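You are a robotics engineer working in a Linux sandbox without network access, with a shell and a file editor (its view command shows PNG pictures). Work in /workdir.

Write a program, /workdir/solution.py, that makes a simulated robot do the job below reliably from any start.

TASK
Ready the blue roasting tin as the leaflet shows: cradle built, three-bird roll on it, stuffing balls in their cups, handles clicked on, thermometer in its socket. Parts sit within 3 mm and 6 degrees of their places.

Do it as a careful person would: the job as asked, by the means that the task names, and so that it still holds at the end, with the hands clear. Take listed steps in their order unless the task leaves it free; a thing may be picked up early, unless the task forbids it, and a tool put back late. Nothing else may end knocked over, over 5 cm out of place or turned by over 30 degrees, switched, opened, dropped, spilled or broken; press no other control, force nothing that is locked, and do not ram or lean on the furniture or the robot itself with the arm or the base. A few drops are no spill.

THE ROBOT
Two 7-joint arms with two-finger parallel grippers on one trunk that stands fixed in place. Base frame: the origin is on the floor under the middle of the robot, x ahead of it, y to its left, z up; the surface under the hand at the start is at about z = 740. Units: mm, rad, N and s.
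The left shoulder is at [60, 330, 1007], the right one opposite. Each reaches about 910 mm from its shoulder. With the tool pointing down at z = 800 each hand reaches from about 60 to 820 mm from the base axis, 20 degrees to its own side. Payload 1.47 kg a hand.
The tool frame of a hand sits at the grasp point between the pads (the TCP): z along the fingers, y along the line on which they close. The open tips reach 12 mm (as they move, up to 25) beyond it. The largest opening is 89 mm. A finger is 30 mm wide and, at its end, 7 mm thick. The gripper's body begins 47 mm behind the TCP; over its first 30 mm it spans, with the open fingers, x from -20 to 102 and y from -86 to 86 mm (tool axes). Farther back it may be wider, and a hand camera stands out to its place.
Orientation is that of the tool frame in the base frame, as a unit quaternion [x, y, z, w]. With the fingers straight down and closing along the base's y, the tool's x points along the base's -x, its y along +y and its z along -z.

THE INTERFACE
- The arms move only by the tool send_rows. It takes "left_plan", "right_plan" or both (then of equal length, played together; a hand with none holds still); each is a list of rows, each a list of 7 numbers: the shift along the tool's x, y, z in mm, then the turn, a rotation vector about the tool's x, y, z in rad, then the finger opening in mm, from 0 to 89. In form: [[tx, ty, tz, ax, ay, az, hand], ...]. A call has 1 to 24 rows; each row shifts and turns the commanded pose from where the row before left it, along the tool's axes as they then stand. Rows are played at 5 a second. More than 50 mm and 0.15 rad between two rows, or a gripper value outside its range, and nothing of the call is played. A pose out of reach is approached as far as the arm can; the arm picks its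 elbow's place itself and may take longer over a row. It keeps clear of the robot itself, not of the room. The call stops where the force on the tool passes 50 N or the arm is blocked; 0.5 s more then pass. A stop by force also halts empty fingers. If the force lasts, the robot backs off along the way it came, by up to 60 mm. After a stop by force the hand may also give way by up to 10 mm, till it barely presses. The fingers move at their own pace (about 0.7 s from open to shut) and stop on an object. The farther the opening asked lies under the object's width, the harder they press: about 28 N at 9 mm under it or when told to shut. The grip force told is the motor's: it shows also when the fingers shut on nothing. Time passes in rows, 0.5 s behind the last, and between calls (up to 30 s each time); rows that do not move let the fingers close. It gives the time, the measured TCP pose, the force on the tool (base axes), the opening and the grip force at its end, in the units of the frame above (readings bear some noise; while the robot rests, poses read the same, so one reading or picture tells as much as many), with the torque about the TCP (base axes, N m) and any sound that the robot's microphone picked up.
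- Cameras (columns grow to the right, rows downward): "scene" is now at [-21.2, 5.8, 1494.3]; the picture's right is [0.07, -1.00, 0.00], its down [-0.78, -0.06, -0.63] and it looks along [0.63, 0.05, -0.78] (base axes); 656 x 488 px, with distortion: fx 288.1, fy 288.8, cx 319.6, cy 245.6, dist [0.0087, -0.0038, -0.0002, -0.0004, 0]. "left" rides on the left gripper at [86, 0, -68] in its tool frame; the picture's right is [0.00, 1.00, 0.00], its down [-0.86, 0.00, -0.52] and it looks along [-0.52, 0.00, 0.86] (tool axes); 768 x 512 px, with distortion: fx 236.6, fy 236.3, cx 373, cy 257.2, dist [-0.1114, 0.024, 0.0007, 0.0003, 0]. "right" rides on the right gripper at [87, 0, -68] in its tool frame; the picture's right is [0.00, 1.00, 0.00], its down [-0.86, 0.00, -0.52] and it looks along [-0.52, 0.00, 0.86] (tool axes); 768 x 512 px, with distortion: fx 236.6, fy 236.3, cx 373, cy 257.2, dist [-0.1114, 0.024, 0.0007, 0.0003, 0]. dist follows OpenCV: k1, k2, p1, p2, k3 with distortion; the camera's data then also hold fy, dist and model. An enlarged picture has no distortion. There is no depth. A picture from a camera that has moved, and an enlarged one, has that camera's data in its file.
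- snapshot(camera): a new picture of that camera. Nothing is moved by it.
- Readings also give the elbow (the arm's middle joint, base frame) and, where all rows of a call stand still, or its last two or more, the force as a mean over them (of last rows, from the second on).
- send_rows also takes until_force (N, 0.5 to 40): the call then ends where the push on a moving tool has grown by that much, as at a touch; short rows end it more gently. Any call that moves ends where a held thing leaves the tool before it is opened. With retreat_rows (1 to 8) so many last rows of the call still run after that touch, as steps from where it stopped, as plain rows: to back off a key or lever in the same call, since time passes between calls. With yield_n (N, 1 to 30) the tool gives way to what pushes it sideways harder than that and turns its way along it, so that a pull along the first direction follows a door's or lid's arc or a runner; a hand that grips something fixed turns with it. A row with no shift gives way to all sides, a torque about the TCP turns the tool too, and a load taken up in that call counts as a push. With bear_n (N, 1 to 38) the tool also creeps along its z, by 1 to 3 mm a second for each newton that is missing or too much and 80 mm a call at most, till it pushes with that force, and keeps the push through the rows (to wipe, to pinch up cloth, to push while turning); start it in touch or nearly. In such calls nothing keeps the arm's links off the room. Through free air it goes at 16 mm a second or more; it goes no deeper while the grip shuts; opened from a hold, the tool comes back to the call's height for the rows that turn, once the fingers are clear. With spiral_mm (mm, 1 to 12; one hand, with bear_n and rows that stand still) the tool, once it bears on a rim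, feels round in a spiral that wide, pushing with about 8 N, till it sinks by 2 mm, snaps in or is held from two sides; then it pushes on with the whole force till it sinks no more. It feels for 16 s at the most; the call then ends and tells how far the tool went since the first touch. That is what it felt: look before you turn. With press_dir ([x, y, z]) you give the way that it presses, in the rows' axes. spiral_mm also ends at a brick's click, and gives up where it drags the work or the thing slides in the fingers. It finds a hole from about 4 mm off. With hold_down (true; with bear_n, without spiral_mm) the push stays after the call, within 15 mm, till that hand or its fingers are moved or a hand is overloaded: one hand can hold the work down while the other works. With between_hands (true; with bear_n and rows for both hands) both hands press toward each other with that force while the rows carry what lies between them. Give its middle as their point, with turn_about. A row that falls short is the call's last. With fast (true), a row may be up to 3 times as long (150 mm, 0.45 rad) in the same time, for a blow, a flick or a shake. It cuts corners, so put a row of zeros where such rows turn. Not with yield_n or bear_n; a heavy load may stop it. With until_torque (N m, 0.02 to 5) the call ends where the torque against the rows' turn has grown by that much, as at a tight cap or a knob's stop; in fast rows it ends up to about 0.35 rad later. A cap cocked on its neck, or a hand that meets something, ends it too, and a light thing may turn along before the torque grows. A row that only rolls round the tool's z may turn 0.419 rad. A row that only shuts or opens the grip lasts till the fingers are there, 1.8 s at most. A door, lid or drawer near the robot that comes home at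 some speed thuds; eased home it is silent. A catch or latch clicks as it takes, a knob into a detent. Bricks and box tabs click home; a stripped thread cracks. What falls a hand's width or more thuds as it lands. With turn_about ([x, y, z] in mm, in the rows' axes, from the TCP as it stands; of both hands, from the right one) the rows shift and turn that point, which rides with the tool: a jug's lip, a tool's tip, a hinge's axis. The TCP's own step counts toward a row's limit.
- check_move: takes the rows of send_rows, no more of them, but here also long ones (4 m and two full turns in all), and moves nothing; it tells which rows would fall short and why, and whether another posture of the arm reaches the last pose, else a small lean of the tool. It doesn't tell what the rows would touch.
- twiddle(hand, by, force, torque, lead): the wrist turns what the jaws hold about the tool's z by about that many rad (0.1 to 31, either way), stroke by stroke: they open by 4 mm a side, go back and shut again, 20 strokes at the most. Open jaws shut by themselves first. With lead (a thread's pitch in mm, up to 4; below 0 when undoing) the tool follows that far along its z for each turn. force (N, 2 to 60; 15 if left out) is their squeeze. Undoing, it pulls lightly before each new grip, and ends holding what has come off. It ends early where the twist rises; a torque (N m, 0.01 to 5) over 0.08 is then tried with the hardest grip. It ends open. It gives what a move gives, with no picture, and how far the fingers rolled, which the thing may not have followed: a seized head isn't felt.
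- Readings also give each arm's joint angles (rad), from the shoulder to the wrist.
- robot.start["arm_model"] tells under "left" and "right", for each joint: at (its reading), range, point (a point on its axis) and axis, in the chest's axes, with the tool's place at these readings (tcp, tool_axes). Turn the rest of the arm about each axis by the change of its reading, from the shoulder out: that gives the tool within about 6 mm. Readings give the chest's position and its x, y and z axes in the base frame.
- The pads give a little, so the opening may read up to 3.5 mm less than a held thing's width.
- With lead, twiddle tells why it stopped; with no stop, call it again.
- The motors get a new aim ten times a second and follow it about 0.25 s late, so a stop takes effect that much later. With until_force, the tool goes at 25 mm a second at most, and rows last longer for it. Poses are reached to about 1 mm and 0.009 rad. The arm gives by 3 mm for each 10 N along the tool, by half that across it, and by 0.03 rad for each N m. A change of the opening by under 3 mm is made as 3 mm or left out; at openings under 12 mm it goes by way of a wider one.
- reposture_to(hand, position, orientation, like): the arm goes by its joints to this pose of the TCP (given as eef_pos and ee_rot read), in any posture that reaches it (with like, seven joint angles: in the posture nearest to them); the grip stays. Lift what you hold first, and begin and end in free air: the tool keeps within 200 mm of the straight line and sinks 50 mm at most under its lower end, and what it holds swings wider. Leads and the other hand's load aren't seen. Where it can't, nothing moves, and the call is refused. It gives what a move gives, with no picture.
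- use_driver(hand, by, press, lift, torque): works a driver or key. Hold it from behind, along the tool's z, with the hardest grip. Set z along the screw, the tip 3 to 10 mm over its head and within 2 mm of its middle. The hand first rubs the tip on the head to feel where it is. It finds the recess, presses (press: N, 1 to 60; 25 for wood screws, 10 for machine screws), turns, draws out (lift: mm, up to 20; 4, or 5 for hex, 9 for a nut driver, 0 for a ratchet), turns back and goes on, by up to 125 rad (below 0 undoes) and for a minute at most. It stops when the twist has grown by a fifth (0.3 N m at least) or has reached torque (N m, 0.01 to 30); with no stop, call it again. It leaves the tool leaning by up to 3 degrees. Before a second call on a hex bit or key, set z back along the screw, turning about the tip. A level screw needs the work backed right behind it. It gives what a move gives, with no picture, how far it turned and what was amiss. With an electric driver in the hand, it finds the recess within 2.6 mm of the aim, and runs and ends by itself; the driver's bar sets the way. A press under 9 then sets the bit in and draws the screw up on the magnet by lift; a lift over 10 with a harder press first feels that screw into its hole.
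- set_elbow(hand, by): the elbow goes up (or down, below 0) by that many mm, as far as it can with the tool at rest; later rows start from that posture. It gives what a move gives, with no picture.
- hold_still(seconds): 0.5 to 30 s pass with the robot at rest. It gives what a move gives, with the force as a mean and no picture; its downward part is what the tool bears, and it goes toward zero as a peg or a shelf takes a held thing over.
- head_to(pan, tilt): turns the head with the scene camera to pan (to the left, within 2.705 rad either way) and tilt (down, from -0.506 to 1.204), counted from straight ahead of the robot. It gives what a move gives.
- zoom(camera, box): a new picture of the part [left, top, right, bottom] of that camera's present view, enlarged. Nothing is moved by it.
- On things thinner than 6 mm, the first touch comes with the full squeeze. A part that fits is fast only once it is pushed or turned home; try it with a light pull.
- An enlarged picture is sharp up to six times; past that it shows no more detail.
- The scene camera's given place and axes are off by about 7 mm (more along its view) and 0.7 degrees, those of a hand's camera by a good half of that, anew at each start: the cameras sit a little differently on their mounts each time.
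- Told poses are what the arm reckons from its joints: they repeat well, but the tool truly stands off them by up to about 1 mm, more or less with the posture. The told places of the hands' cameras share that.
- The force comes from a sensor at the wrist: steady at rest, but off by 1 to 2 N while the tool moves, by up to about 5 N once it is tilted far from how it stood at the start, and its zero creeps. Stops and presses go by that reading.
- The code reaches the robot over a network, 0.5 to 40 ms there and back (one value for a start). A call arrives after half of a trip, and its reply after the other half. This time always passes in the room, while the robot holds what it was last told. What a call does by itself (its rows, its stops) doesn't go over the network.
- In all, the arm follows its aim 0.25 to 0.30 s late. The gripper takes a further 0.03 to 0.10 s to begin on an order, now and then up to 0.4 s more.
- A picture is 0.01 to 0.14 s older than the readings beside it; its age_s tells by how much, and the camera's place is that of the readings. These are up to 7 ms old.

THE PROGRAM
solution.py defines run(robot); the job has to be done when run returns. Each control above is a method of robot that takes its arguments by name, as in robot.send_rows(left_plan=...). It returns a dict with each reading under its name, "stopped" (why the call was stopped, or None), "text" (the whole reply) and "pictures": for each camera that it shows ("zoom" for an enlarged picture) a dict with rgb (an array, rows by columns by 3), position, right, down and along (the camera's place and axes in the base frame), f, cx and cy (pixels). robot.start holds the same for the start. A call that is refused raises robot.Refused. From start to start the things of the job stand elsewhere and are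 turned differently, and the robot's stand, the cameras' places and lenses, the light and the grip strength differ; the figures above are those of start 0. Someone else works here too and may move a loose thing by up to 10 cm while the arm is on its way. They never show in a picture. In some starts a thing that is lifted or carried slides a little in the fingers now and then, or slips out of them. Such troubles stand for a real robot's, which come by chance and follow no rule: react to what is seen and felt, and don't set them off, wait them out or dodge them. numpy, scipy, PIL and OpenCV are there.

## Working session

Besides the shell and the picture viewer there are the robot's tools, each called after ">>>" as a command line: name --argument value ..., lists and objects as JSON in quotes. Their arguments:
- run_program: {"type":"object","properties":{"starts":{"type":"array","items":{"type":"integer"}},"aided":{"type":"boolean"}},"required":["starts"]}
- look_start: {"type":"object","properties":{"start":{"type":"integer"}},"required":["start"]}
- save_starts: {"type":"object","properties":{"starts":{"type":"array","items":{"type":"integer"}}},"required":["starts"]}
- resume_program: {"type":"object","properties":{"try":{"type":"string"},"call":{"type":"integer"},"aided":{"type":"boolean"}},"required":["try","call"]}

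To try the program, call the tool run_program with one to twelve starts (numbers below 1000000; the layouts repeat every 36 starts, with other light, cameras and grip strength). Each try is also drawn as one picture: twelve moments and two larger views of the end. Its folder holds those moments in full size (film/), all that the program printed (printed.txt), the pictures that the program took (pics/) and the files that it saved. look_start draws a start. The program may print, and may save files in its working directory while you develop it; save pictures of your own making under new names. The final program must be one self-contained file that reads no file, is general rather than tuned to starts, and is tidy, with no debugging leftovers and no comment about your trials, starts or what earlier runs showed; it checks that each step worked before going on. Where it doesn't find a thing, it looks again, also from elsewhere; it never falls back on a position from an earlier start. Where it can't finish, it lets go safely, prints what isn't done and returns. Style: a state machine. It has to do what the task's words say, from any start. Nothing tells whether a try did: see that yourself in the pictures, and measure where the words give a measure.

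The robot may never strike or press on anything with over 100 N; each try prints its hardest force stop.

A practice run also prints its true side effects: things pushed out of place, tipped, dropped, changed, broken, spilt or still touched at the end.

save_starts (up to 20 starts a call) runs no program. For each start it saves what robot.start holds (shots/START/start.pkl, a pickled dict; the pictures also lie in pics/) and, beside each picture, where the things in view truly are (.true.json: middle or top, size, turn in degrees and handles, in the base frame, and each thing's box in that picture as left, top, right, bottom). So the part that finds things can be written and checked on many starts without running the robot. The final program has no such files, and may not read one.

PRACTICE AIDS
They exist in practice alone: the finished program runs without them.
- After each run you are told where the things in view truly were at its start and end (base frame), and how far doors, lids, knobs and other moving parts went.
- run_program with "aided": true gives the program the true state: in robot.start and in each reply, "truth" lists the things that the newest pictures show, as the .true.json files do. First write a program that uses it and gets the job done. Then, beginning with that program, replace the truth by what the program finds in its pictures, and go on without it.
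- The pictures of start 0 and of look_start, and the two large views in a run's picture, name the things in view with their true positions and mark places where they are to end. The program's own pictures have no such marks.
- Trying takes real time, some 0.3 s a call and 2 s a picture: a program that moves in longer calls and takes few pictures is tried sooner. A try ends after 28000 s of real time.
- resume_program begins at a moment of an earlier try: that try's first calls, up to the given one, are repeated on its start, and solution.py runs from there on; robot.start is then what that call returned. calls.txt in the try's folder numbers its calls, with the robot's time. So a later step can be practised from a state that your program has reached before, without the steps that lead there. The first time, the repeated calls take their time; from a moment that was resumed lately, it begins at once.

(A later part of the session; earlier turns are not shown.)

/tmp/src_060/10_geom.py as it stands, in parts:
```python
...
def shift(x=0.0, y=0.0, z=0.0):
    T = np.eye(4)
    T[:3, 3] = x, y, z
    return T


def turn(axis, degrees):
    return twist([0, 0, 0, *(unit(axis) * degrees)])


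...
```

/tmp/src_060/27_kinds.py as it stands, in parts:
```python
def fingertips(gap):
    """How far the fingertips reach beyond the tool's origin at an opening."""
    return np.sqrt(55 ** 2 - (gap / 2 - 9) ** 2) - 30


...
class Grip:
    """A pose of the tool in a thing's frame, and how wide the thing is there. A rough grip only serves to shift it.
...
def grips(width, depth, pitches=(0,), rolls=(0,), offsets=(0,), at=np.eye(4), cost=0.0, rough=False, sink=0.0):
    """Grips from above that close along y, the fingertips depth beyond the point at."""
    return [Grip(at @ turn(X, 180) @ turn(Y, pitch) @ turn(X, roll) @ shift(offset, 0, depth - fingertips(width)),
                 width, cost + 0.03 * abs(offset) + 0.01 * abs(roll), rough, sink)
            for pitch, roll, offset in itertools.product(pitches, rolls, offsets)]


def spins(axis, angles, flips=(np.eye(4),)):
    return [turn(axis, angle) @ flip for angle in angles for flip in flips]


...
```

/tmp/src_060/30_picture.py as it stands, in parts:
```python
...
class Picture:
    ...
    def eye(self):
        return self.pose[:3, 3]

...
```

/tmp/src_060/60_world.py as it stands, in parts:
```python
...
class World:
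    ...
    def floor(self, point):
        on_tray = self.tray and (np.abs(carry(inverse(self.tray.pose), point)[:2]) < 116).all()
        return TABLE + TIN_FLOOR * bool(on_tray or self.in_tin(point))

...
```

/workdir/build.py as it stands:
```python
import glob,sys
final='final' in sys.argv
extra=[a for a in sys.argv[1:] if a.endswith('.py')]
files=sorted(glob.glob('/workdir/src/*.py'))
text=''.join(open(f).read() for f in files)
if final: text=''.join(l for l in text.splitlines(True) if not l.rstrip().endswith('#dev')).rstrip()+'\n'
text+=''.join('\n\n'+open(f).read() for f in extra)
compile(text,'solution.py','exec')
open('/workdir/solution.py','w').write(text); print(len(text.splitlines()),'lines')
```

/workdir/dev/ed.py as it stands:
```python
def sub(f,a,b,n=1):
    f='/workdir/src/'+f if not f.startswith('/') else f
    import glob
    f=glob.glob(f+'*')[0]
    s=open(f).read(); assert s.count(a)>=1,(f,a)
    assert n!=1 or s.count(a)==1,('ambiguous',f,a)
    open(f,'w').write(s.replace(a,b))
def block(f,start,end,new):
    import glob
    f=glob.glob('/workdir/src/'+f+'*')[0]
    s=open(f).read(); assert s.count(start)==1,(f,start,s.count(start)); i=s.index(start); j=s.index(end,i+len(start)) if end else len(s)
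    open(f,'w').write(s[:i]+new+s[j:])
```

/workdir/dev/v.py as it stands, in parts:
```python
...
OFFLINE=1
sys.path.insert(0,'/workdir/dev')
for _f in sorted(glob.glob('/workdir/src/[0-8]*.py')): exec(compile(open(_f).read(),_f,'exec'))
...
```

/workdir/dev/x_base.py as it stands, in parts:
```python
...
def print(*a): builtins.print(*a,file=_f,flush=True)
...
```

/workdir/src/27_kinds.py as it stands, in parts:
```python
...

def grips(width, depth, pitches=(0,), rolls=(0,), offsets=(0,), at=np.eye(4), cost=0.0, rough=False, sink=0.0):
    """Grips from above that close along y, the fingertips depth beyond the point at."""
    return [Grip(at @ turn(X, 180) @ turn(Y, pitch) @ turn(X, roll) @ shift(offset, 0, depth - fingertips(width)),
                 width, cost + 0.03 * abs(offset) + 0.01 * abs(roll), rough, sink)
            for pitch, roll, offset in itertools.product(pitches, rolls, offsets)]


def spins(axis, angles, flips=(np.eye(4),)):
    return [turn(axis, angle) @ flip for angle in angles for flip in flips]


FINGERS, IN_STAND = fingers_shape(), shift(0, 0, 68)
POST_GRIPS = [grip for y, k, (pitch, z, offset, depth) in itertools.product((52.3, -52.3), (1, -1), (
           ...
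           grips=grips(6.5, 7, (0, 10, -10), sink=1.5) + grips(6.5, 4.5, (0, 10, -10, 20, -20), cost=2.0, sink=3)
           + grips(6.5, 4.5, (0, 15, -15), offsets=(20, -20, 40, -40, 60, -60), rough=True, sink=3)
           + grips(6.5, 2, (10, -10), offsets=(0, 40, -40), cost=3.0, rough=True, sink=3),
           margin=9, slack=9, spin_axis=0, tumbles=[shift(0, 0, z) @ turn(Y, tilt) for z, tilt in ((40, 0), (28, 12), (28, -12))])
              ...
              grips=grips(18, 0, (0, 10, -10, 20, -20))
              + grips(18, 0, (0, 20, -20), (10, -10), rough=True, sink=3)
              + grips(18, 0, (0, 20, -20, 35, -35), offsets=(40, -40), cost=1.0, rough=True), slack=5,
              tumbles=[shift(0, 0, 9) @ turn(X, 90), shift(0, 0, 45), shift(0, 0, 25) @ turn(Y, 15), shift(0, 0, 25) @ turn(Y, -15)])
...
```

View /workdir/runs/060_start33/film.png

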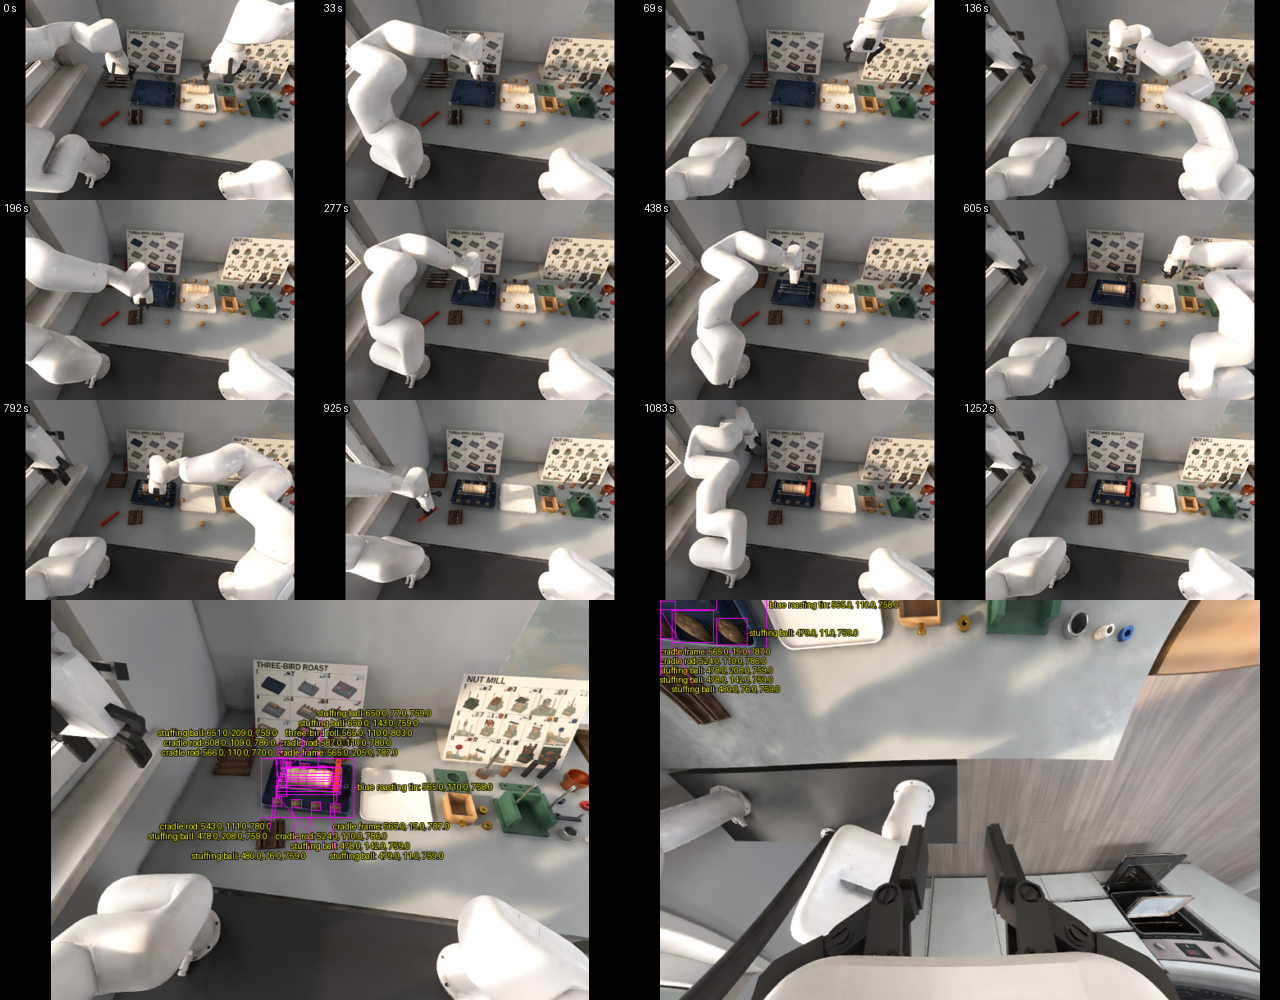

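```bash
cd /workdir; python3 - <<'E'
import glob,cv2,numpy as np
fs=sorted(glob.glob('runs/060_start33/pics/*_zoom.png'))
print(len(fs))
sel=[fs[i] for i in (163,165,174,183,190,191,192)]
print(sel)
ims=[cv2.resize(cv2.imread(f),(600,400)) for f in sel[1:]]
cv2.imwrite('/tmp/m.png',np.vstack([np.hstack(ims[:3]),np.hstack(ims[3:])]))
E
python3 dev/why.py 060_start33 79 handle
```

```text
206
['runs/060_start33/pics/628_zoom.png', 'runs/060_start33/pics/634_zoom.png', 'runs/060_start33/pics/660_zoom.png', 'runs/060_start33/pics/683_zoom.png', 'runs/060_start33/pics/698_zoom.png', 'runs/060_start33/pics/703_zoom.png', 'runs/060_start33/pics/706_zoom.png']
room (182.5 565.0 740.0 yaw 0.0 z 0.000 0.000 1.000) tin (565.5 110.6 740.0 yaw -90.0 z 0.000 0.000 1.000) stand (735.5 10.6 740.0 yaw 0.0 z 0.000 0.000 1.000) 13066
(834.4 386.0 747.5 yaw -0.6 z 0.000 0.000 1.000)
0   l ( 834  386 772 y  -1 l 0) [inf inf inf] -20.6 -20.7
1   l ( 830  386 772 y  -1 l10) [inf inf inf] -16.1 8.1
2   l ( 830  386 772 y 179 l10) [inf inf inf] -16.1 8.1
3   l ( 826  386 771 y  -1 l20) [0. 0. 0.] -11.4 37.6
4   l ( 826  386 771 y 179 l20) [inf inf inf] -11.4 37.6
5 R l ( 834  390 772 y 179 l10) [inf inf inf] -15.5 9.9
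6 R l ( 834  390 772 y  -1 l10) [inf inf inf] -15.5 9.9
7 R l ( 826  382 771 y   1 l22) [0.1 0.1 0.1] -14.5 33.8
8 R l ( 826  390 771 y  -2 l22) [0.1 0.1 0.1] -8.4 26.3
9 R l ( 826  390 771 y 178 l22) [inf 2.1 inf] -8.4 26.3
10 R l ( 843  390 771 y   1 l22) [inf inf inf] -8.5 -20.9
11 R l ( 794  386 772 y 179 l 0) [inf inf inf] -5.6 12.1
12 R l ( 794  386 772 y  -1 l 0) [inf inf inf] -5.6 12.1
13 R l ( 863  386 785 y  -1 l20) [inf 0.2 inf] -20.3 7.1
14 R l ( 788  386 757 y  -1 l20) [0.4 0.2 0.1] -22.6 51.3
15 R l ( 788  386 757 y 179 l20) [inf inf inf] -22.6 51.3
16 R l ( 863  386 785 y 179 l20) [inf inf inf] -20.3 7.1
17 R l ( 853  386 791 y  -1 l35) [inf inf 0.8] -15.7 51.9
18 R l ( 787  387 745 y  -1 l35) [inf inf inf] -48.1 69.9
19 R l ( 881  385 745 y  -1 l35) [inf inf inf] -48.1 -58.1
20 R l ( 853  386 791 y 179 l35) [inf inf inf] -15.7 51.9
```

View /tmp/m.png

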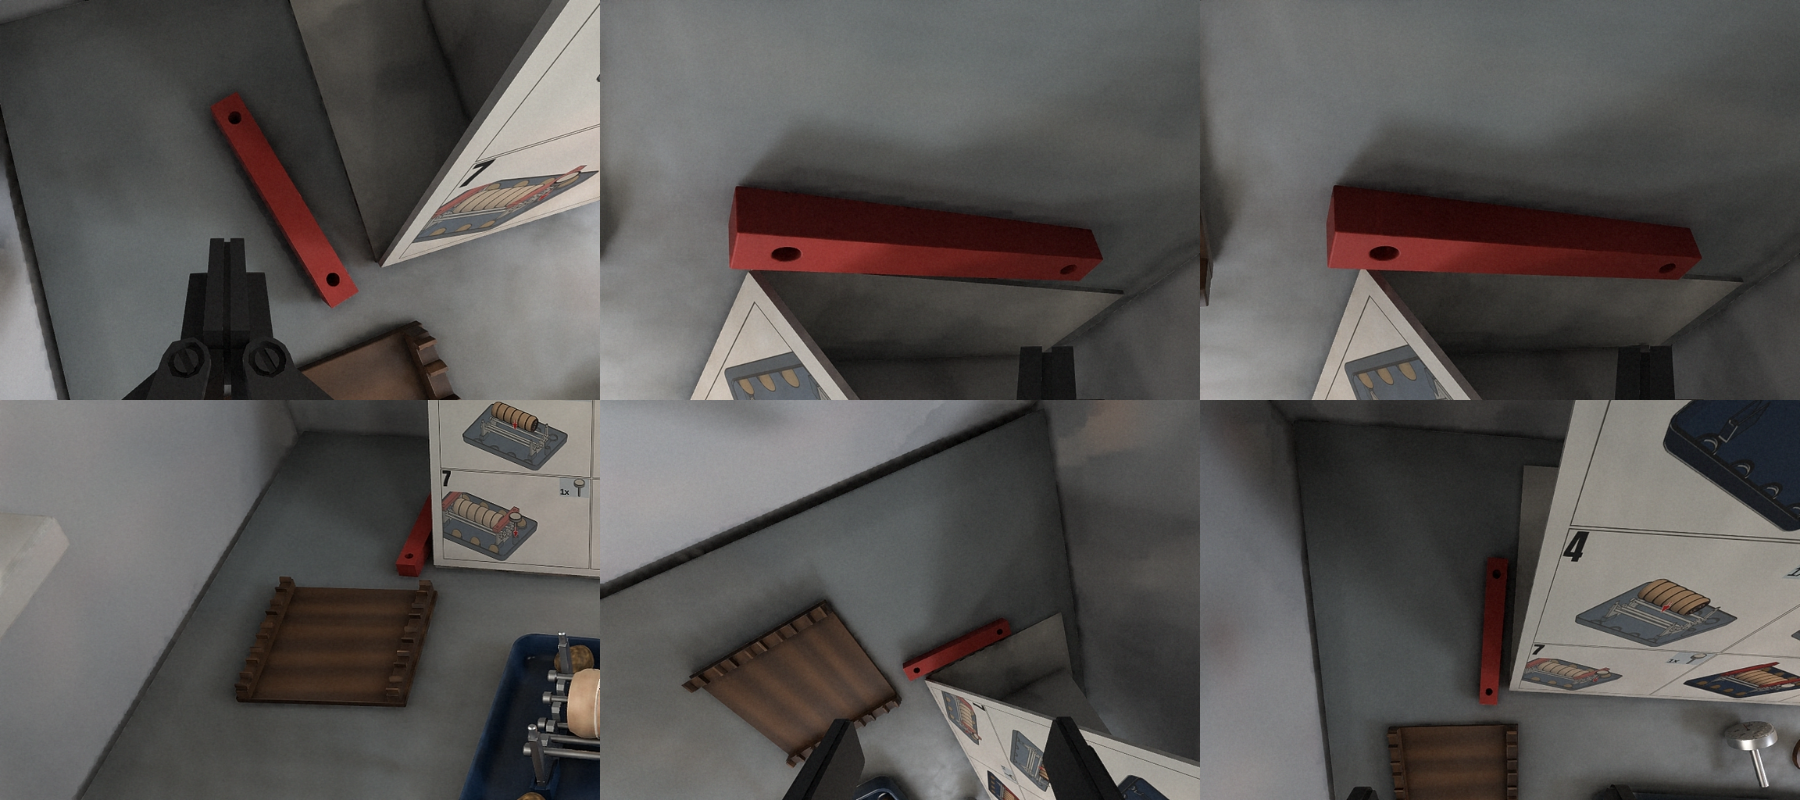

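```bash
cd /workdir; python3 dev/why.py 060_start33 76 handle; cat src/25_parts.py; sed -n 1,153p src/40_arm.py
```

```text
room (182.5 565.0 740.0 yaw 0.0 z 0.000 0.000 1.000) tin (565.5 110.6 740.0 yaw -90.0 z 0.000 0.000 1.000) stand (735.5 10.6 740.0 yaw 0.0 z 0.000 0.000 1.000) 12672
(837.8 410.7 747.5 yaw 14.5 z 0.000 0.000 1.000)
0   l ( 838  411 772 y  14 l 0) [inf inf inf] -10.6 -2.3
1   l ( 842  412 772 y-166 l10) [inf inf inf] -7.0 3.4
2   l ( 842  412 772 y  14 l10) [inf inf inf] -7.0 3.4
3   l ( 830  409 771 y  14 l20) [0. 0. 0.] -13.8 34.0
4   l ( 846  413 771 y  14 l20) [inf inf inf] -8.5 -21.4
5 R l ( 837  415 772 y-166 l10) [inf inf inf] 1.7 5.1
6 R l ( 837  415 772 y  14 l10) [inf inf inf] 1.7 5.1
7 R l ( 831  404 771 y  16 l22) [0.5 0.1 0.5] -16.9 19.2
8 R l ( 829  413 771 y  13 l22) [0.1 0.1 0.1] -7.0 23.1
9 R l ( 829  413 771 y-167 l22) [inf inf inf] -7.0 23.1
10 R l ( 831  404 771 y-164 l22) [2.3 1.9 2.4] -16.9 19.2
11 R l ( 877  421 772 y  14 l 0) [inf inf inf] -3.9 2.4
12 R l ( 877  421 772 y-166 l 0) [inf inf inf] -3.9 2.4
13 R l ( 866  418 785 y  14 l20) [inf 0.8 inf] -10.6 10.9
14 R l ( 793  399 757 y  14 l20) [0.3 0.2 0.1] -22.6 48.7
15 R l ( 793  399 757 y-166 l20) [inf inf inf] -22.6 48.7
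16 R l ( 810  403 785 y  14 l20) [inf inf inf] -10.6 3.0
17 R l ( 856  415 791 y  14 l35) [1.  inf 0.8] -13.2 34.5
18 R l ( 792  399 745 y  14 l35) [inf inf inf] -48.1 2.2
19 R l ( 883  422 745 y  14 l35) [inf inf inf] -48.1 -55.5
20 R l ( 856  415 791 y-166 l35) [inf inf inf] -13.2 34.5
# ---------------------------------------------------------------- the kit, measured in mm

TABLE = 740.0
ALONG_X = axes_pose((0, 0, 0), Y, X)
HALF_TURNS = [np.eye(4), turn(Z, 180)]
CUPS = [(x, y) for x in (-99, -33, 33, 99) for y in (-85.7, 85.7)]
NOTCHES = [(0, 25.4), (21, 35.9), (-21, 35.9), (41.8, 42.0), (-41.8, 42.0)]
SLOT_X, SOCKET_X, TIN_FLOOR = 95.0, 129.3, 4.0


def tin_shape():
    """Origin on the table under the middle, x toward the thermometer's socket."""
    s = Shape(3.0)
    for radius, (k, (x, y)) in itertools.product((15, 12), enumerate([(135, 95), (95, 135)] * 2)):
        corner = turn(Z, 90 * k) @ shift(x, y)
        s.circle(radius, 28.85, corner, 0, 90).line([(radius, 0, 28.85), (radius, -2 * y, 28.85)], corner)
    for k in (1, -1):
        s.box((-147, k * 107, 0), (147, k * 110, 28.6)).box((k * 147, -107, 0), (k * 150, 107, 28.6))
    for x, y in CUPS:
        s.circle(17.55, 9, shift(x, y)).circle(14.6, 9, shift(x, y))
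    s.skin = np.r_[s.skin, s.points]
    for x, k in itertools.product((SLOT_X, -SLOT_X), (1, -1)):
        at = shift(x) @ np.diag([1.0, k, 1.0, 1.0])
        s.line([(-3.35, 58.25, 22.8), (3.35, 58.25, 22.8)], at)
        for j in (1, -1):
            s.box((x + j * 3.35, k * 29.85, 3), (x + j * 7.75, k * 62.5, 19.8))
            s.box((x + j * 5.4, k * 29.85, 3), (x + j * 7.75, k * 62.5, 22.8))
            s.line([(j * 5.4, 58.25, 22.8), (j * 5.4, 29.85, 22.8), (j * 7.75, 29.85, 22.8), (j * 7.75, 62.5, 22.8),
                    (0, 62.5, 22.8)], at)
            s.line([(j * 3.35, 58.25, 19.8), (j * 3.35, 29.85, 19.8)], at)
    s.cylinder(9.6, 3, 34.2, shift(SOCKET_X), rims=())
    return s.circle(8.5, 36, shift(SOCKET_X)).circle(4.3, 34.2, shift(SOCKET_X))


def frame_shape():
    """Origin in the middle of the lower edge, x across the plate."""
    s = Shape(2.0)
    half = [(57.8, 0), (57.8, 75.2), (47.85, 75.2), (46.05, 38.7), (37.5, 38.7), (37.5, 44.1), (34.75, 48.3),
            (28.15, 48.3), (25.4, 44.1), (25.4, 32.6), (16.6, 32.6), (16.6, 38.05), (13.85, 42.25), (7.2, 42.25),
            (4.45, 38.05), (4.45, 22.1)]
    s.extrusion(half + [(-y, z) for y, z in half[::-1]], -3, 3, ALONG_X).box((-3, -57.8, 0), (3, 57.8, 22.1))
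    for k in (1, -1):
        for y0, y1, z in ((4.45, 57.8, 32.6), (25.4, 57.8, 38.7), (4.45, 16.6, 38.05), (25.4, 37.5, 44.1),
                          (7.2, 13.85, 42.25), (28.15, 34.75, 48.3), (47.85, 57.8, 75.2)):
            s.box((-3, k * y0, 22), (3, k * y1, z))
        s.cylinder(3, 75.2, 86, shift(0, k * 53), rims=(1,)).circle(2, 87, shift(0, k * 53))
    return s


def rod_shape():
    s = Shape(3.0).cylinder(3.25, -101.4, 101.4, ALONG_X, rims=())
    s.spacing = 1.0
    return s.cylinder(5.9, 102, 108.3, ALONG_X).cylinder(5.9, -108.3, -102, ALONG_X)


def handle_shape():
    s = Shape(3.0).box((-66, -9, -7.5), (66, 9, 7.5), edges=True)
    s.spacing = 1.0
    for x, z in itertools.product((53, -53), (7.5, -7.5)):
        s.circle(3.3, z, shift(x))
    return s


def thermometer_shape():
    """Origin in the middle of the head, the stem along -z."""
    return Shape(2.0).cylinder(19.5, -5.7, 5.7).circle(17.7, 6.7).cylinder(4, -63, -5.7, rims=(0,))


def stand_shape():
    return Shape(2.0).cylinder(28, 0, 5).cylinder(11, 5, 33).circle(4.4, 32)


def roll_shape():
    s = Shape(3.0).cylinder(28.9, -66, 66, ALONG_X, rims=()).cylinder(25.5, -73, 73, ALONG_X, rims=())
    s.rounds, s.solids[0, :, 3] = s.rounds[s.rounds[:, 6] > 28], s.solids[0, :, 3] - 1
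    for x, side in itertools.product((-54.8, -27.4, 0, 27.4, 54.8), (0.9, -0.9)):
        s.circle(28.8, x + side, ALONG_X)
    return s.cylinder(23.8, -77.5, -73, ALONG_X, rims=(0,)).cylinder(23.8, 73, 77.5, ALONG_X, rims=(1,))


def squashed_roll_shape():
    s, section = Shape(3.0), np.diag([1, 0.85, 1.0, 1]) @ ALONG_X
    for x, radius in ((-77.5, 22.3), (-55, 28.3), (-27.5, 28.3), (0, 28.3), (27.5, 28.3), (55, 28.3), (77.5, 22.3)):
        s.circle(radius, x, section)
    a = np.radians(np.arange(12) * 30)
    return s.prism(np.c_[24 * np.cos(a), 28 * np.sin(a)], -70, 70, ALONG_X)


def tray_shape():
    s = Shape(4.0)
    for k in (1, -1):
        s.line([(-100, k * 119, 11), (100, k * 119, 11)]).line([(k * 119, -100, 11), (k * 119, 100, 11)])
    s.skin = np.r_[s.points, s.points * [0.96, 0.96, 0.8]]
    return s


def rack_shape(half, rail, height):
    """A plate with two rails along y."""
    s = Shape(4.0).box((-half[0], -half[1], 0), (*half, 7.5), edges=True)
    for k in (1, -1):
        s.box((k * rail[0], -half[1], 7), (k * rail[1], half[1], height))
    return s


def leaflet_shape():
    """Origin in the middle of the lower edge; the board leans back toward +x."""
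    board = Shape(5.0, 12.0).box((0, -210, 0), (1, 210, 305), turn(Y, 17.5), edges=True)
    return board.line([(0, -200, 9), (0, 200, 9)], turn(Y, 17.5))


def fingers_shape():
    """The edges of the fully open fingers that the hand's own camera sees, in the tool frame."""
    s = Shape(1.0)
    for ends, k in itertools.product((((15, 46.7, 10.3), (15, 50.6, 10.3)), ((12, 44.7, 10.8), (-12, 44.7, 10.8)),
                                      ((15, 52, 11), (15, 52, -1)), ((15, 44.3, 8), (15, 44.3, -24)),
                                      ((9, 57.35, 0), (9, 57.55, -22))), (1, -1)):
        s.line(np.multiply(ends, (1, k, 1)))
    return s


def room_shape():
    """Origin on the table's near left corner; its skin is the side wall with the window sill, and the back wall."""
    s = Shape(6.0).line([(0, -900, 0), (0, 0, 0), (807, 0, 0), (807, -200, 0)])
    s.skin = (Shape(mesh=16.0).prism([(-400, 0), (807, 0), (807, 0.1)], 0, 640).box((-400, -68, 225), (365, 0, 255))
              .prism([(807, 0), (807, -1000), (807.1, 0)], 0, 400)).skin
    return s


# ---------------------------------------------------------------- what an arm can reach, and the room it needs

def shoulder(side):
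    return np.array([60.0, 330.0 * side, 1007.0])


def parking_place(side):
    return np.array([230.0, 360.0, 1200.0] if side > 0 else [260.0, -450.0, 1170.0])


def dot(a, b):
    return (a * b).sum(-1)


def posture(side, T):
    """Joint angles with the elbow up, and the places of elbow and wrist, for tool poses T (any leading axes)."""
    upper, fore, upper_bend, fore_bend = 297.7, 351.2, 0.177, 0.223
    x, z = T[..., :3, 0], T[..., :3, 2]
    flange = T[..., :3, 3] - 247 * z - shoulder(side)
    forearm = unit(flange * [1, 1, 0])
    for _ in range(6):
        offset = unit(forearm - z * dot(forearm, z)[..., None])
        wrist = flange - 76 * offset
        span, outward = np.linalg.norm(wrist, axis=-1), unit(wrist * [1, 1, 0])
        rise = np.arcsin(wrist[..., 2] / span)
        at_shoulder = np.arccos(((upper ** 2 + span ** 2 - fore ** 2) / (2 * upper * span)).clip(-1, 1))
        at_wrist = np.arccos(((fore ** 2 + span ** 2 - upper ** 2) / (2 * fore * span)).clip(-1, 1))
        pitch = (rise - at_wrist - fore_bend)[..., None]
        forearm = outward * np.cos(pitch) + Z * np.sin(pitch)

    def angle(a, b, axis):
        return np.arctan2(dot(np.cross(a, b), axis), dot(a, b))

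    joints = np.stack([-side * angle(X, outward, Z), np.pi / 2 - rise - at_shoulder - upper_bend, 0 * span,
                       upper_bend + fore_bend + at_shoulder + at_wrist,
                       -side * angle(np.cross(Z, outward), np.cross(forearm, z), forearm),
                       np.arccos(dot(forearm, z).clip(-1, 1)), -side * angle(offset, x, z)], -1)
    lift = (rise + at_shoulder)[..., None]
    return joints, shoulder(side) + upper * (outward * np.cos(lift) + Z * np.sin(lift)), shoulder(side) + wrist


def strain(side, T, slack=0.0):
    """How awkward tool poses are for the arm; infinite where it can't take them. slack eases the limits."""
    joints = posture(side, T)[0]
    to_other_hand = np.linalg.norm(T[..., :3, 3] - 247 * T[..., :3, 2] - parking_place(-side) - 60 * Z, axis=-1)
    inward, q = joints[..., 0], np.moveaxis(np.abs(joints), -1, 0)
    able = ((inward < 1.3 + slack) & (q[3] > 0.66 - slack) & (q[3] < 2.9) & (q[4] < 1.9 + slack)
            & (q[5] > 0.3 - slack) & (q[5] < 2.6) & (q[6] < 2.75 + slack) & (to_other_hand > 200 - 200 * slack))
    cost = (2.5 * (inward - 0.6).clip(0) + 6 * (-0.6 - joints[..., 1]).clip(0) + 6 * (0.95 - q[3]).clip(0)
            + 0.3 * q[4] + 3 * (0.6 - q[5]).clip(0) + 0.1 * q[6] + 2 * (q[6] - 1.9).clip(0))
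    return np.where(able, cost, np.inf)


def finger_boxes(gap):
    """Boxes (low and high corner, tool frame) round the finger on the +y side: pad, backing and links."""
    y, tip = gap / 2, fingertips(gap)
    return np.array([[(-15, y, tip - 45), (15, y + 7, tip)],
                     [(-9, y, tip - 45), (9, y + 13, tip - 9)],
                     [(-15, max(y - 20, 0), -47), (15, y + 18, tip - 41)],
                     [(-9, y, -80), (9, y + 34, tip - 51)],
                     [(-9, y, -85), (9, min(y + 52, 86), tip - 60)]])


BODY_BOXES = np.array([[(-26, 0, -85), (26, 52, -47)], [(-38, 0, -170), (38, 52, -85)],
                       [(-56, 0, -126), (0, 20, -83)], [(68, 0, -105), (106, 20, -58)],
                       [(25, 0, -135), (90, 12, -88)]], float)


def box_distance(points, boxes):
    outside = np.maximum(boxes[:, None, 0] - points, points - boxes[:, None, 1])
    return np.sqrt((outside.clip(0) ** 2).sum(-1)) + outside.max(-1).clip(None, 0)


def link_distance(points, a, b):
    along = ((points - a) @ (b - a) / ((b - a) @ (b - a))).clip(0, 1)
    return np.linalg.norm(points - a - along[:, None] * (b - a), axis=1)


class Clutter:
    """Points on everything that hand and arm have to keep clear of."""

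    FAR = 30.0

    def __init__(self, points):
        points = points[np.unique(np.rint(points / 1.5) @ [1e8, 1e4, 1], return_index=True)[1]]
        self.points = points[points[:, 2] > TABLE + 2]
        self.tall = self.points[self.points[:, 2] > TABLE + 60]
        self.tree = cKDTree(self.points)
        self.patches = {}

    def gap_to(self, points):
        return min(self.tree.query(points, distance_upper_bound=self.FAR)[0].min(), self.FAR)

    def near(self, point):
        cell = tuple(np.rint(point / 30) * 30)
        if cell not in self.patches:
            self.patches[cell] = self.points[self.tree.query_ball_point(cell, 185)]
        return self.patches[cell]

    def round_hand(self, T, gap, most=FAR):
        """Free space round the gripper at pose T."""
        boxes = np.r_[finger_boxes(gap), BODY_BOXES]
        slope = T[2, :3]
        lowest = ((T[2, 3] + boxes[:, :, 0] * slope[0]).min(1) + (boxes[:, :, 2] * slope[2]).min(1)
                  - boxes[:, 1, 1] * abs(slope[1]))
        x, y, z = local = T[:3, :3].T @ (self.near(carry(T, (20, 0, -65))) - T[:3, 3]).T
        np.abs(y, out=y)
        half = np.where(z > -47 + most, 15, np.where(x > 0, 106, 56))
        local = local[:, (z < 25 + most) & (np.abs(x) < half + most) & (y < min(gap / 2 + 52, 86) + most)]
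        return min(box_distance(local.T, boxes).min(initial=most), 2 * (lowest.min() - TABLE))

    def round_arm(self, side, T):
        """Free space round the wrist and the forearm."""
        _, elbow, wrist = posture(side, T)
        neck, flange = carry(T, [(0, 0, -185), (0, 0, -255)])
        hinge, middle = 35 * unit(np.cross(wrist - elbow, T[:3, 2])), 0.6 * wrist + 0.4 * elbow
        links = ((neck, flange, 50), (flange, wrist, 52), (wrist - hinge, wrist + hinge, 52), (wrist, middle, 62),
                 (middle, elbow, 84))
        return min(min(link_distance(self.tall, a, b).min(initial=1e3), min(a[2], b[2]) - TABLE) - radius
                   for a, b, radius in links)

    def round(self, side, T, gap, most=FAR):
        return min(self.round_hand(T, gap, most), self.round_arm(side, T) / 2)


def tool_pose(place, yaw, lean=(0.0, 0.0)):
    """Fingers down, the camera's side toward yaw; lean (degrees along x and y) swings the fingertips that way."""
    return twist([*place, lean[1], -lean[0], 0]) @ turn(Z, yaw) @ turn(X, 180)


def tool_angles(T):
    """The yaw and lean of tool_pose."""
    lean = unit(T[:2, 2]) * np.degrees(np.arccos(np.clip(-T[2, 2], -1, 1)))
    return yaw_of(inverse(tool_pose((0, 0, 0), 0, lean) @ turn(X, 180)) @ T), lean


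def raised(T, by):
    return shift(0, 0, by) @ T


def sweep(side, A, B):
    """Poses in a straight line from A to B, with the wrist turning the way that keeps it off its stop."""
    ends = []
    for T in (A, B):
        yaw, lean = tool_angles(T)
        x, y = T[:2, 3] - shoulder(side)[:2]
        bearing = np.degrees(np.arctan2(y, x) + side * posture(side, T)[0][6])
        ends.append(np.r_[T[:3, 3], bearing + wrap(yaw - bearing), lean])
    change = ends[1] - ends[0]
    count = int(max(np.linalg.norm(change[:3]) / 20, np.linalg.norm(change[3:]) / 6)) + 2
    return np.array([tool_pose(v[:3], v[3], v[4:]) for v in np.linspace(*ends, count)])
```

```bash
cd /workdir; cat > /tmp/e1.py <<'E'
import sys; sys.path.insert(0,'/workdir/dev')
from ed import *
block('27_','def grips(width','def spins(','''def grips(width, depth, pitches=(0,), rolls=(0,), offsets=(0,), alongs=(0,), at=np.eye(4), cost=0.0, rough=False, sink=0.0):
    """Grips from above that close along y, the fingertips depth beyond the point at.

    alongs move that point along the thing's x, and offsets move the fingers along the tool's."""
    return [Grip(at @ shift(along) @ turn(X, 180) @ turn(Y, pitch) @ turn(X, roll) @ shift(offset, 0, depth - fingertips(width)),
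                 width, cost + 0.03 * abs(offset + along) + 0.01 * abs(roll), rough, sink)
            for pitch, roll, offset, along in itertools.product(pitches, rolls, offsets, alongs)]


''')
sub('27_','''+ grips(6.5, 4.5, (0, 15, -15), offsets=(20, -20, 40, -40, 60, -60), rough=True, sink=3)
           + grips(6.5, 2, (10, -10), offsets=(0, 40, -40), cost=3.0, rough=True, sink=3),''',
'''+ grips(6.5, 4.5, (0, 15, -15), alongs=(20, -20, 40, -40, 60, -60), rough=True, sink=3)
           + grips(6.5, 2, (10, -10), alongs=(0, 40, -40), cost=3.0, rough=True, sink=3),''')
sub('27_','''              + grips(18, 0, (0, 20, -20), (10, -10), rough=True, sink=3)
              + grips(18, 0, (0, 20, -20, 35, -35), offsets=(40, -40), cost=1.0, rough=True), slack=5,''',
'''              + [grip for pitch, roll in HANDLE_SLANTS for grip in handle_grips(pitch, roll)], slack=5,''')
sub('27_','''FINGERS, IN_STAND =''','''def handle_grips(pitch, roll):
    """Rough grips all along a handle, with the lowest corner of the open fingers just over the floor."""
    slope = np.abs((turn(Y, pitch) @ turn(X, roll))[2, :3])
    return grips(18, min((6 - slope[:2] @ (15, 21)) / slope[2], 0), (pitch,), (roll,), alongs=(0, 30, -30, 55, -55),
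                 cost=0.02 * abs(pitch) + 0.05 * abs(roll), rough=True, sink=2)


HANDLE_SLANTS = [*itertools.product((0, 20, -20, 35, -35), (0, 10, -10)), (50, 0), (-50, 0), (0, 17), (0, -17)]
FINGERS, IN_STAND =''')
E
python3 /tmp/e1.py; python3 build.py; python3 dev/why.py 060_start33 76 handle | awk '$0 !~ /inf/' ; python3 dev/why.py 060_start33 79 handle | awk '$0 !~ /inf/' | sort -k14 -n | tail -5; cat dev/tinset.py; cat dev/v.py | head -40
```

```text
2509 lines
room (182.5 565.0 740.0 yaw 0.0 z 0.000 0.000 1.000) tin (565.5 110.6 740.0 yaw -90.0 z 0.000 0.000 1.000) stand (735.5 10.6 740.0 yaw 0.0 z 0.000 0.000 1.000) 12672
(837.8 410.7 747.5 yaw 14.5 z 0.000 0.000 1.000)
3   l ( 830  409 771 y  14 l20) [0. 0. 0.] -13.8 34.0
20 R l ( 830  409 771 y  14 l20) [0. 0. 0.] -13.8 34.0
22 R l ( 801  401 771 y  14 l20) [0.2 0.1 0.1] -2.5 50.4
24 R l ( 776  395 771 y  14 l20) [0.4 0.2 0.1] 4.7 57.0
25 R l ( 830  404 773 y  16 l22) [0.4 0.1 0.4] -19.0 20.8
27 R l ( 801  396 773 y  16 l22) [0.2 0.2 0.2] -5.8 48.5
29 R l ( 777  390 773 y  16 l22) [0.2 0.2 0.2] -0.9 71.5
30 R l ( 828  413 773 y  13 l22) [0.1 0.1 0.1] -7.0 23.6
32 R l ( 799  406 773 y  13 l22) [0.3 0.2 0.1] 2.8 35.6
34 R l ( 774  399 773 y  13 l22) [0.5 0.3 0.2] 3.4 31.7
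45 R l ( 830  404 773 y-164 l22) [2.3 1.9 2.3] -19.0 20.8
46 R l ( 801  396 773 y-164 l22) [1.8 1.8 1.9] -5.8 48.5
48 R l ( 777  390 773 y-164 l22) [1.7 1.7 1.8] 3.1 71.5
55 R l ( 822  401 773 y  18 l36) [1.  1.  0.8] -8.9 52.6
56 R l ( 851  408 773 y  18 l36) [0.7 0.8 0.6] -18.5 33.9
57 R l ( 793  393 773 y  18 l36) [1.2 1.1 1. ] 0.1 55.9
58 R l ( 875  415 773 y  18 l36) [0.9 0.6 0.5] -25.8 10.2
59 R l ( 769  387 773 y  18 l36) [1.3 1.2 1.1] 3.4 59.8
75 R l ( 822  401 773 y-162 l36) [1.7 1.6 1.8] -8.9 52.6
76 R l ( 793  393 773 y-162 l36) [1.5 1.5 1.7] -2.7 55.9
77 R l ( 851  408 773 y-162 l36) [1.8 1.7 1.8] -18.5 33.9
78 R l ( 769  387 773 y-162 l36) [1.3 1.3 1.6] -2.7 59.8
79 R l ( 875  415 773 y-162 l36) [2.3 1.7 1.9] -25.8 10.2
43 R l ( 770  392 773 y 178 l22) [2.  1.9 2. ] 3.4 27.5
60 R l ( 816  392 773 y  -4 l36) [1.2 1.2 1. ] -1.9 34.2
34 R l ( 770  392 773 y  -2 l22) [0.3 0.2 0.2] 3.4 27.5
3   l ( 826  386 771 y  -1 l20) [0. 0. 0.] -11.4 37.6
room (182.5 565.0 740.0 yaw 0.0 z 0.000 0.000 1.000) tin (565.5 110.6 740.0 yaw -90.0 z 0.000 0.000 1.000) stand (735.5 10.6 740.0 yaw 0.0 z 0.000 0.000 1.000) 13066
import sys; sys.path.insert(0,'/workdir/dev')
from fits import *
class R: start={}
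def state(r,n): return v._revive(pickle.load(open(f'/workdir/runs/{rundir(r)}/state{n:03d}.pkl','rb'))[2],{},R)
def tinset(r,truth):
    L=open(f'/workdir/runs/{rundir(r)}/log.txt').read().split('\n'); F=[f for f in fits(r) if f[0]=='tin']; k=-1; out=[]; cp=None; st=''
    for l in L:
        if l.startswith('== '): st=l[3:]
        if l.startswith('checkpoint'): cp=int(l.split()[1])
        m=re.match(r' +([lr]) t .* gap ([\d.]+)',l)
        if m: side,gap=m.group(1),float(m.group(2))
        if l.startswith('  fit tin'):
            k+=1
            if st not in('CARRY','CHECK'): continue
            job=state(r,cp+(st=='CHECK')); h=[h for h in job.hands if h.name[0]==side][0]
            p=pic(r,F[k][1][0],F[k][2][0]); p.tool=p.told@inverse(h.camera_on_tool)
            fingers=Shape(mesh=100.0)
            for (low,high),s in itertools.product(finger_boxes(gap),(1,-1)): fingers.box(low*[1,s,1],high*[1,s,1])
            p.fingers=list(fingers.solids_at(p.tool)); job.world.move_tin(truth)
            job.world.shade([p],job.world.tin,job.held if st=='CARRY' else None); p.number=F[k][1][0]; p.fields={}
            out.append((r,side,st,len(job.world.placed),p.number,p.pose,p.screens,[(t.kind.name,t.pose) for t in job.world.placed]))
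    return out
if __name__=='__main__':
    T=flat(665,60,740,-90)
    S=tinset('011',T)+tinset('015',T); pickle.dump(S,open('/workdir/dev/tinset.pkl','wb')); print(len(S))
import sys,glob,json,pickle,time
OFFLINE=1
sys.path.insert(0,'/workdir/dev')
for _f in sorted(glob.glob('/workdir/src/[0-8]*.py')): exec(compile(open(_f).read(),_f,'exec'))
from PIL import Image
np.set_printoptions(precision=2,suppress=True,linewidth=170)
def load(run,n,mount=np.eye(4)):
    f=glob.glob(f'/workdir/runs/{run}'+('' if run.endswith('/') else '*')+f'/pics/{n:03d}_*.png')[0]
    c=json.load(open(f[:-4]+'.json')); c['rgb']=np.array(Image.open(f).convert('RGB')); return Picture(c,mount)
def draw(p,items,s=1,gamma=1.0):
    im=cv2.resize(p.rgb,None,fx=s,fy=s,interpolation=cv2.INTER_CUBIC)
    if gamma!=1: im=(255*(im/255.)**gamma).astype(np.uint8)
    cols=[(255,255,0),(0,255,0),(255,0,255),(0,255,255)]
    for k,(sh,T) in enumerate(items):
        _,px,n=p.outline(sh,T)
        for (u,v),(a,b) in zip((px+0.5)*s-0.5,n):
            cv2.line(im,(int((u-1.2*b)*16),int((v+1.2*a)*16)),(int((u+1.2*b)*16),int((v-1.2*a)*16)),cols[k%4],1,cv2.LINE_AA,4)
    return im
def sheet(ims,cols=2,out='/workdir/m1.png',w=None):
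    if w: ims=[cv2.resize(i,(w,w*2//3),interpolation=cv2.INTER_AREA) for i in ims]
    ims=list(ims)
    while len(ims)%cols: ims.append(ims[0]*0)
    Image.fromarray(np.vstack([np.hstack(ims[k:k+cols]) for k in range(0,len(ims),cols)])).save(out)
def tri(obs):
    A=np.zeros((3,3));b=np.zeros(3); L=[(p.eye,p.rays(uv)) for p,uv in obs]
    for o,d in L:
        M=np.eye(3)-np.outer(d,d);A+=M;b+=M@o
    p=np.linalg.solve(A,b)
    return p,np.array([np.linalg.norm(np.cross(p-o,d)) for o,d in L])
def top(p,c,half,z,s=3):
    xs=np.arange(-half[0],half[0],1/s); ys=np.arange(half[1],-half[1],-1/s)
    G=np.stack([*np.meshgrid(xs,ys),np.full((len(ys),len(xs)),z)],-1)
    im=cv2.remap(p.rgb,p.project(carry(c,G)).astype(np.float32),None,cv2.INTER_CUBIC)
    for x in range(-int(half[0]//10)*10,int(half[0]),10):
        for y in range(-int(half[1]//10)*10,int(half[1]),10):
            cv2.circle(im,(int(round((x+half[0])*s)),int(round((half[1]-y)*s))),1 if (x%50 or y%50) else 3,(255,255,0),-1)
    return im
def zooms(d): return sorted(int(f.split('/')[-1].split('_')[0]) for f in glob.glob(f'/workdir/runs/{d}/pics/*_zoom.png'))
def overhead(k,run='008'):
    d=f'{run}_start{k}'
```

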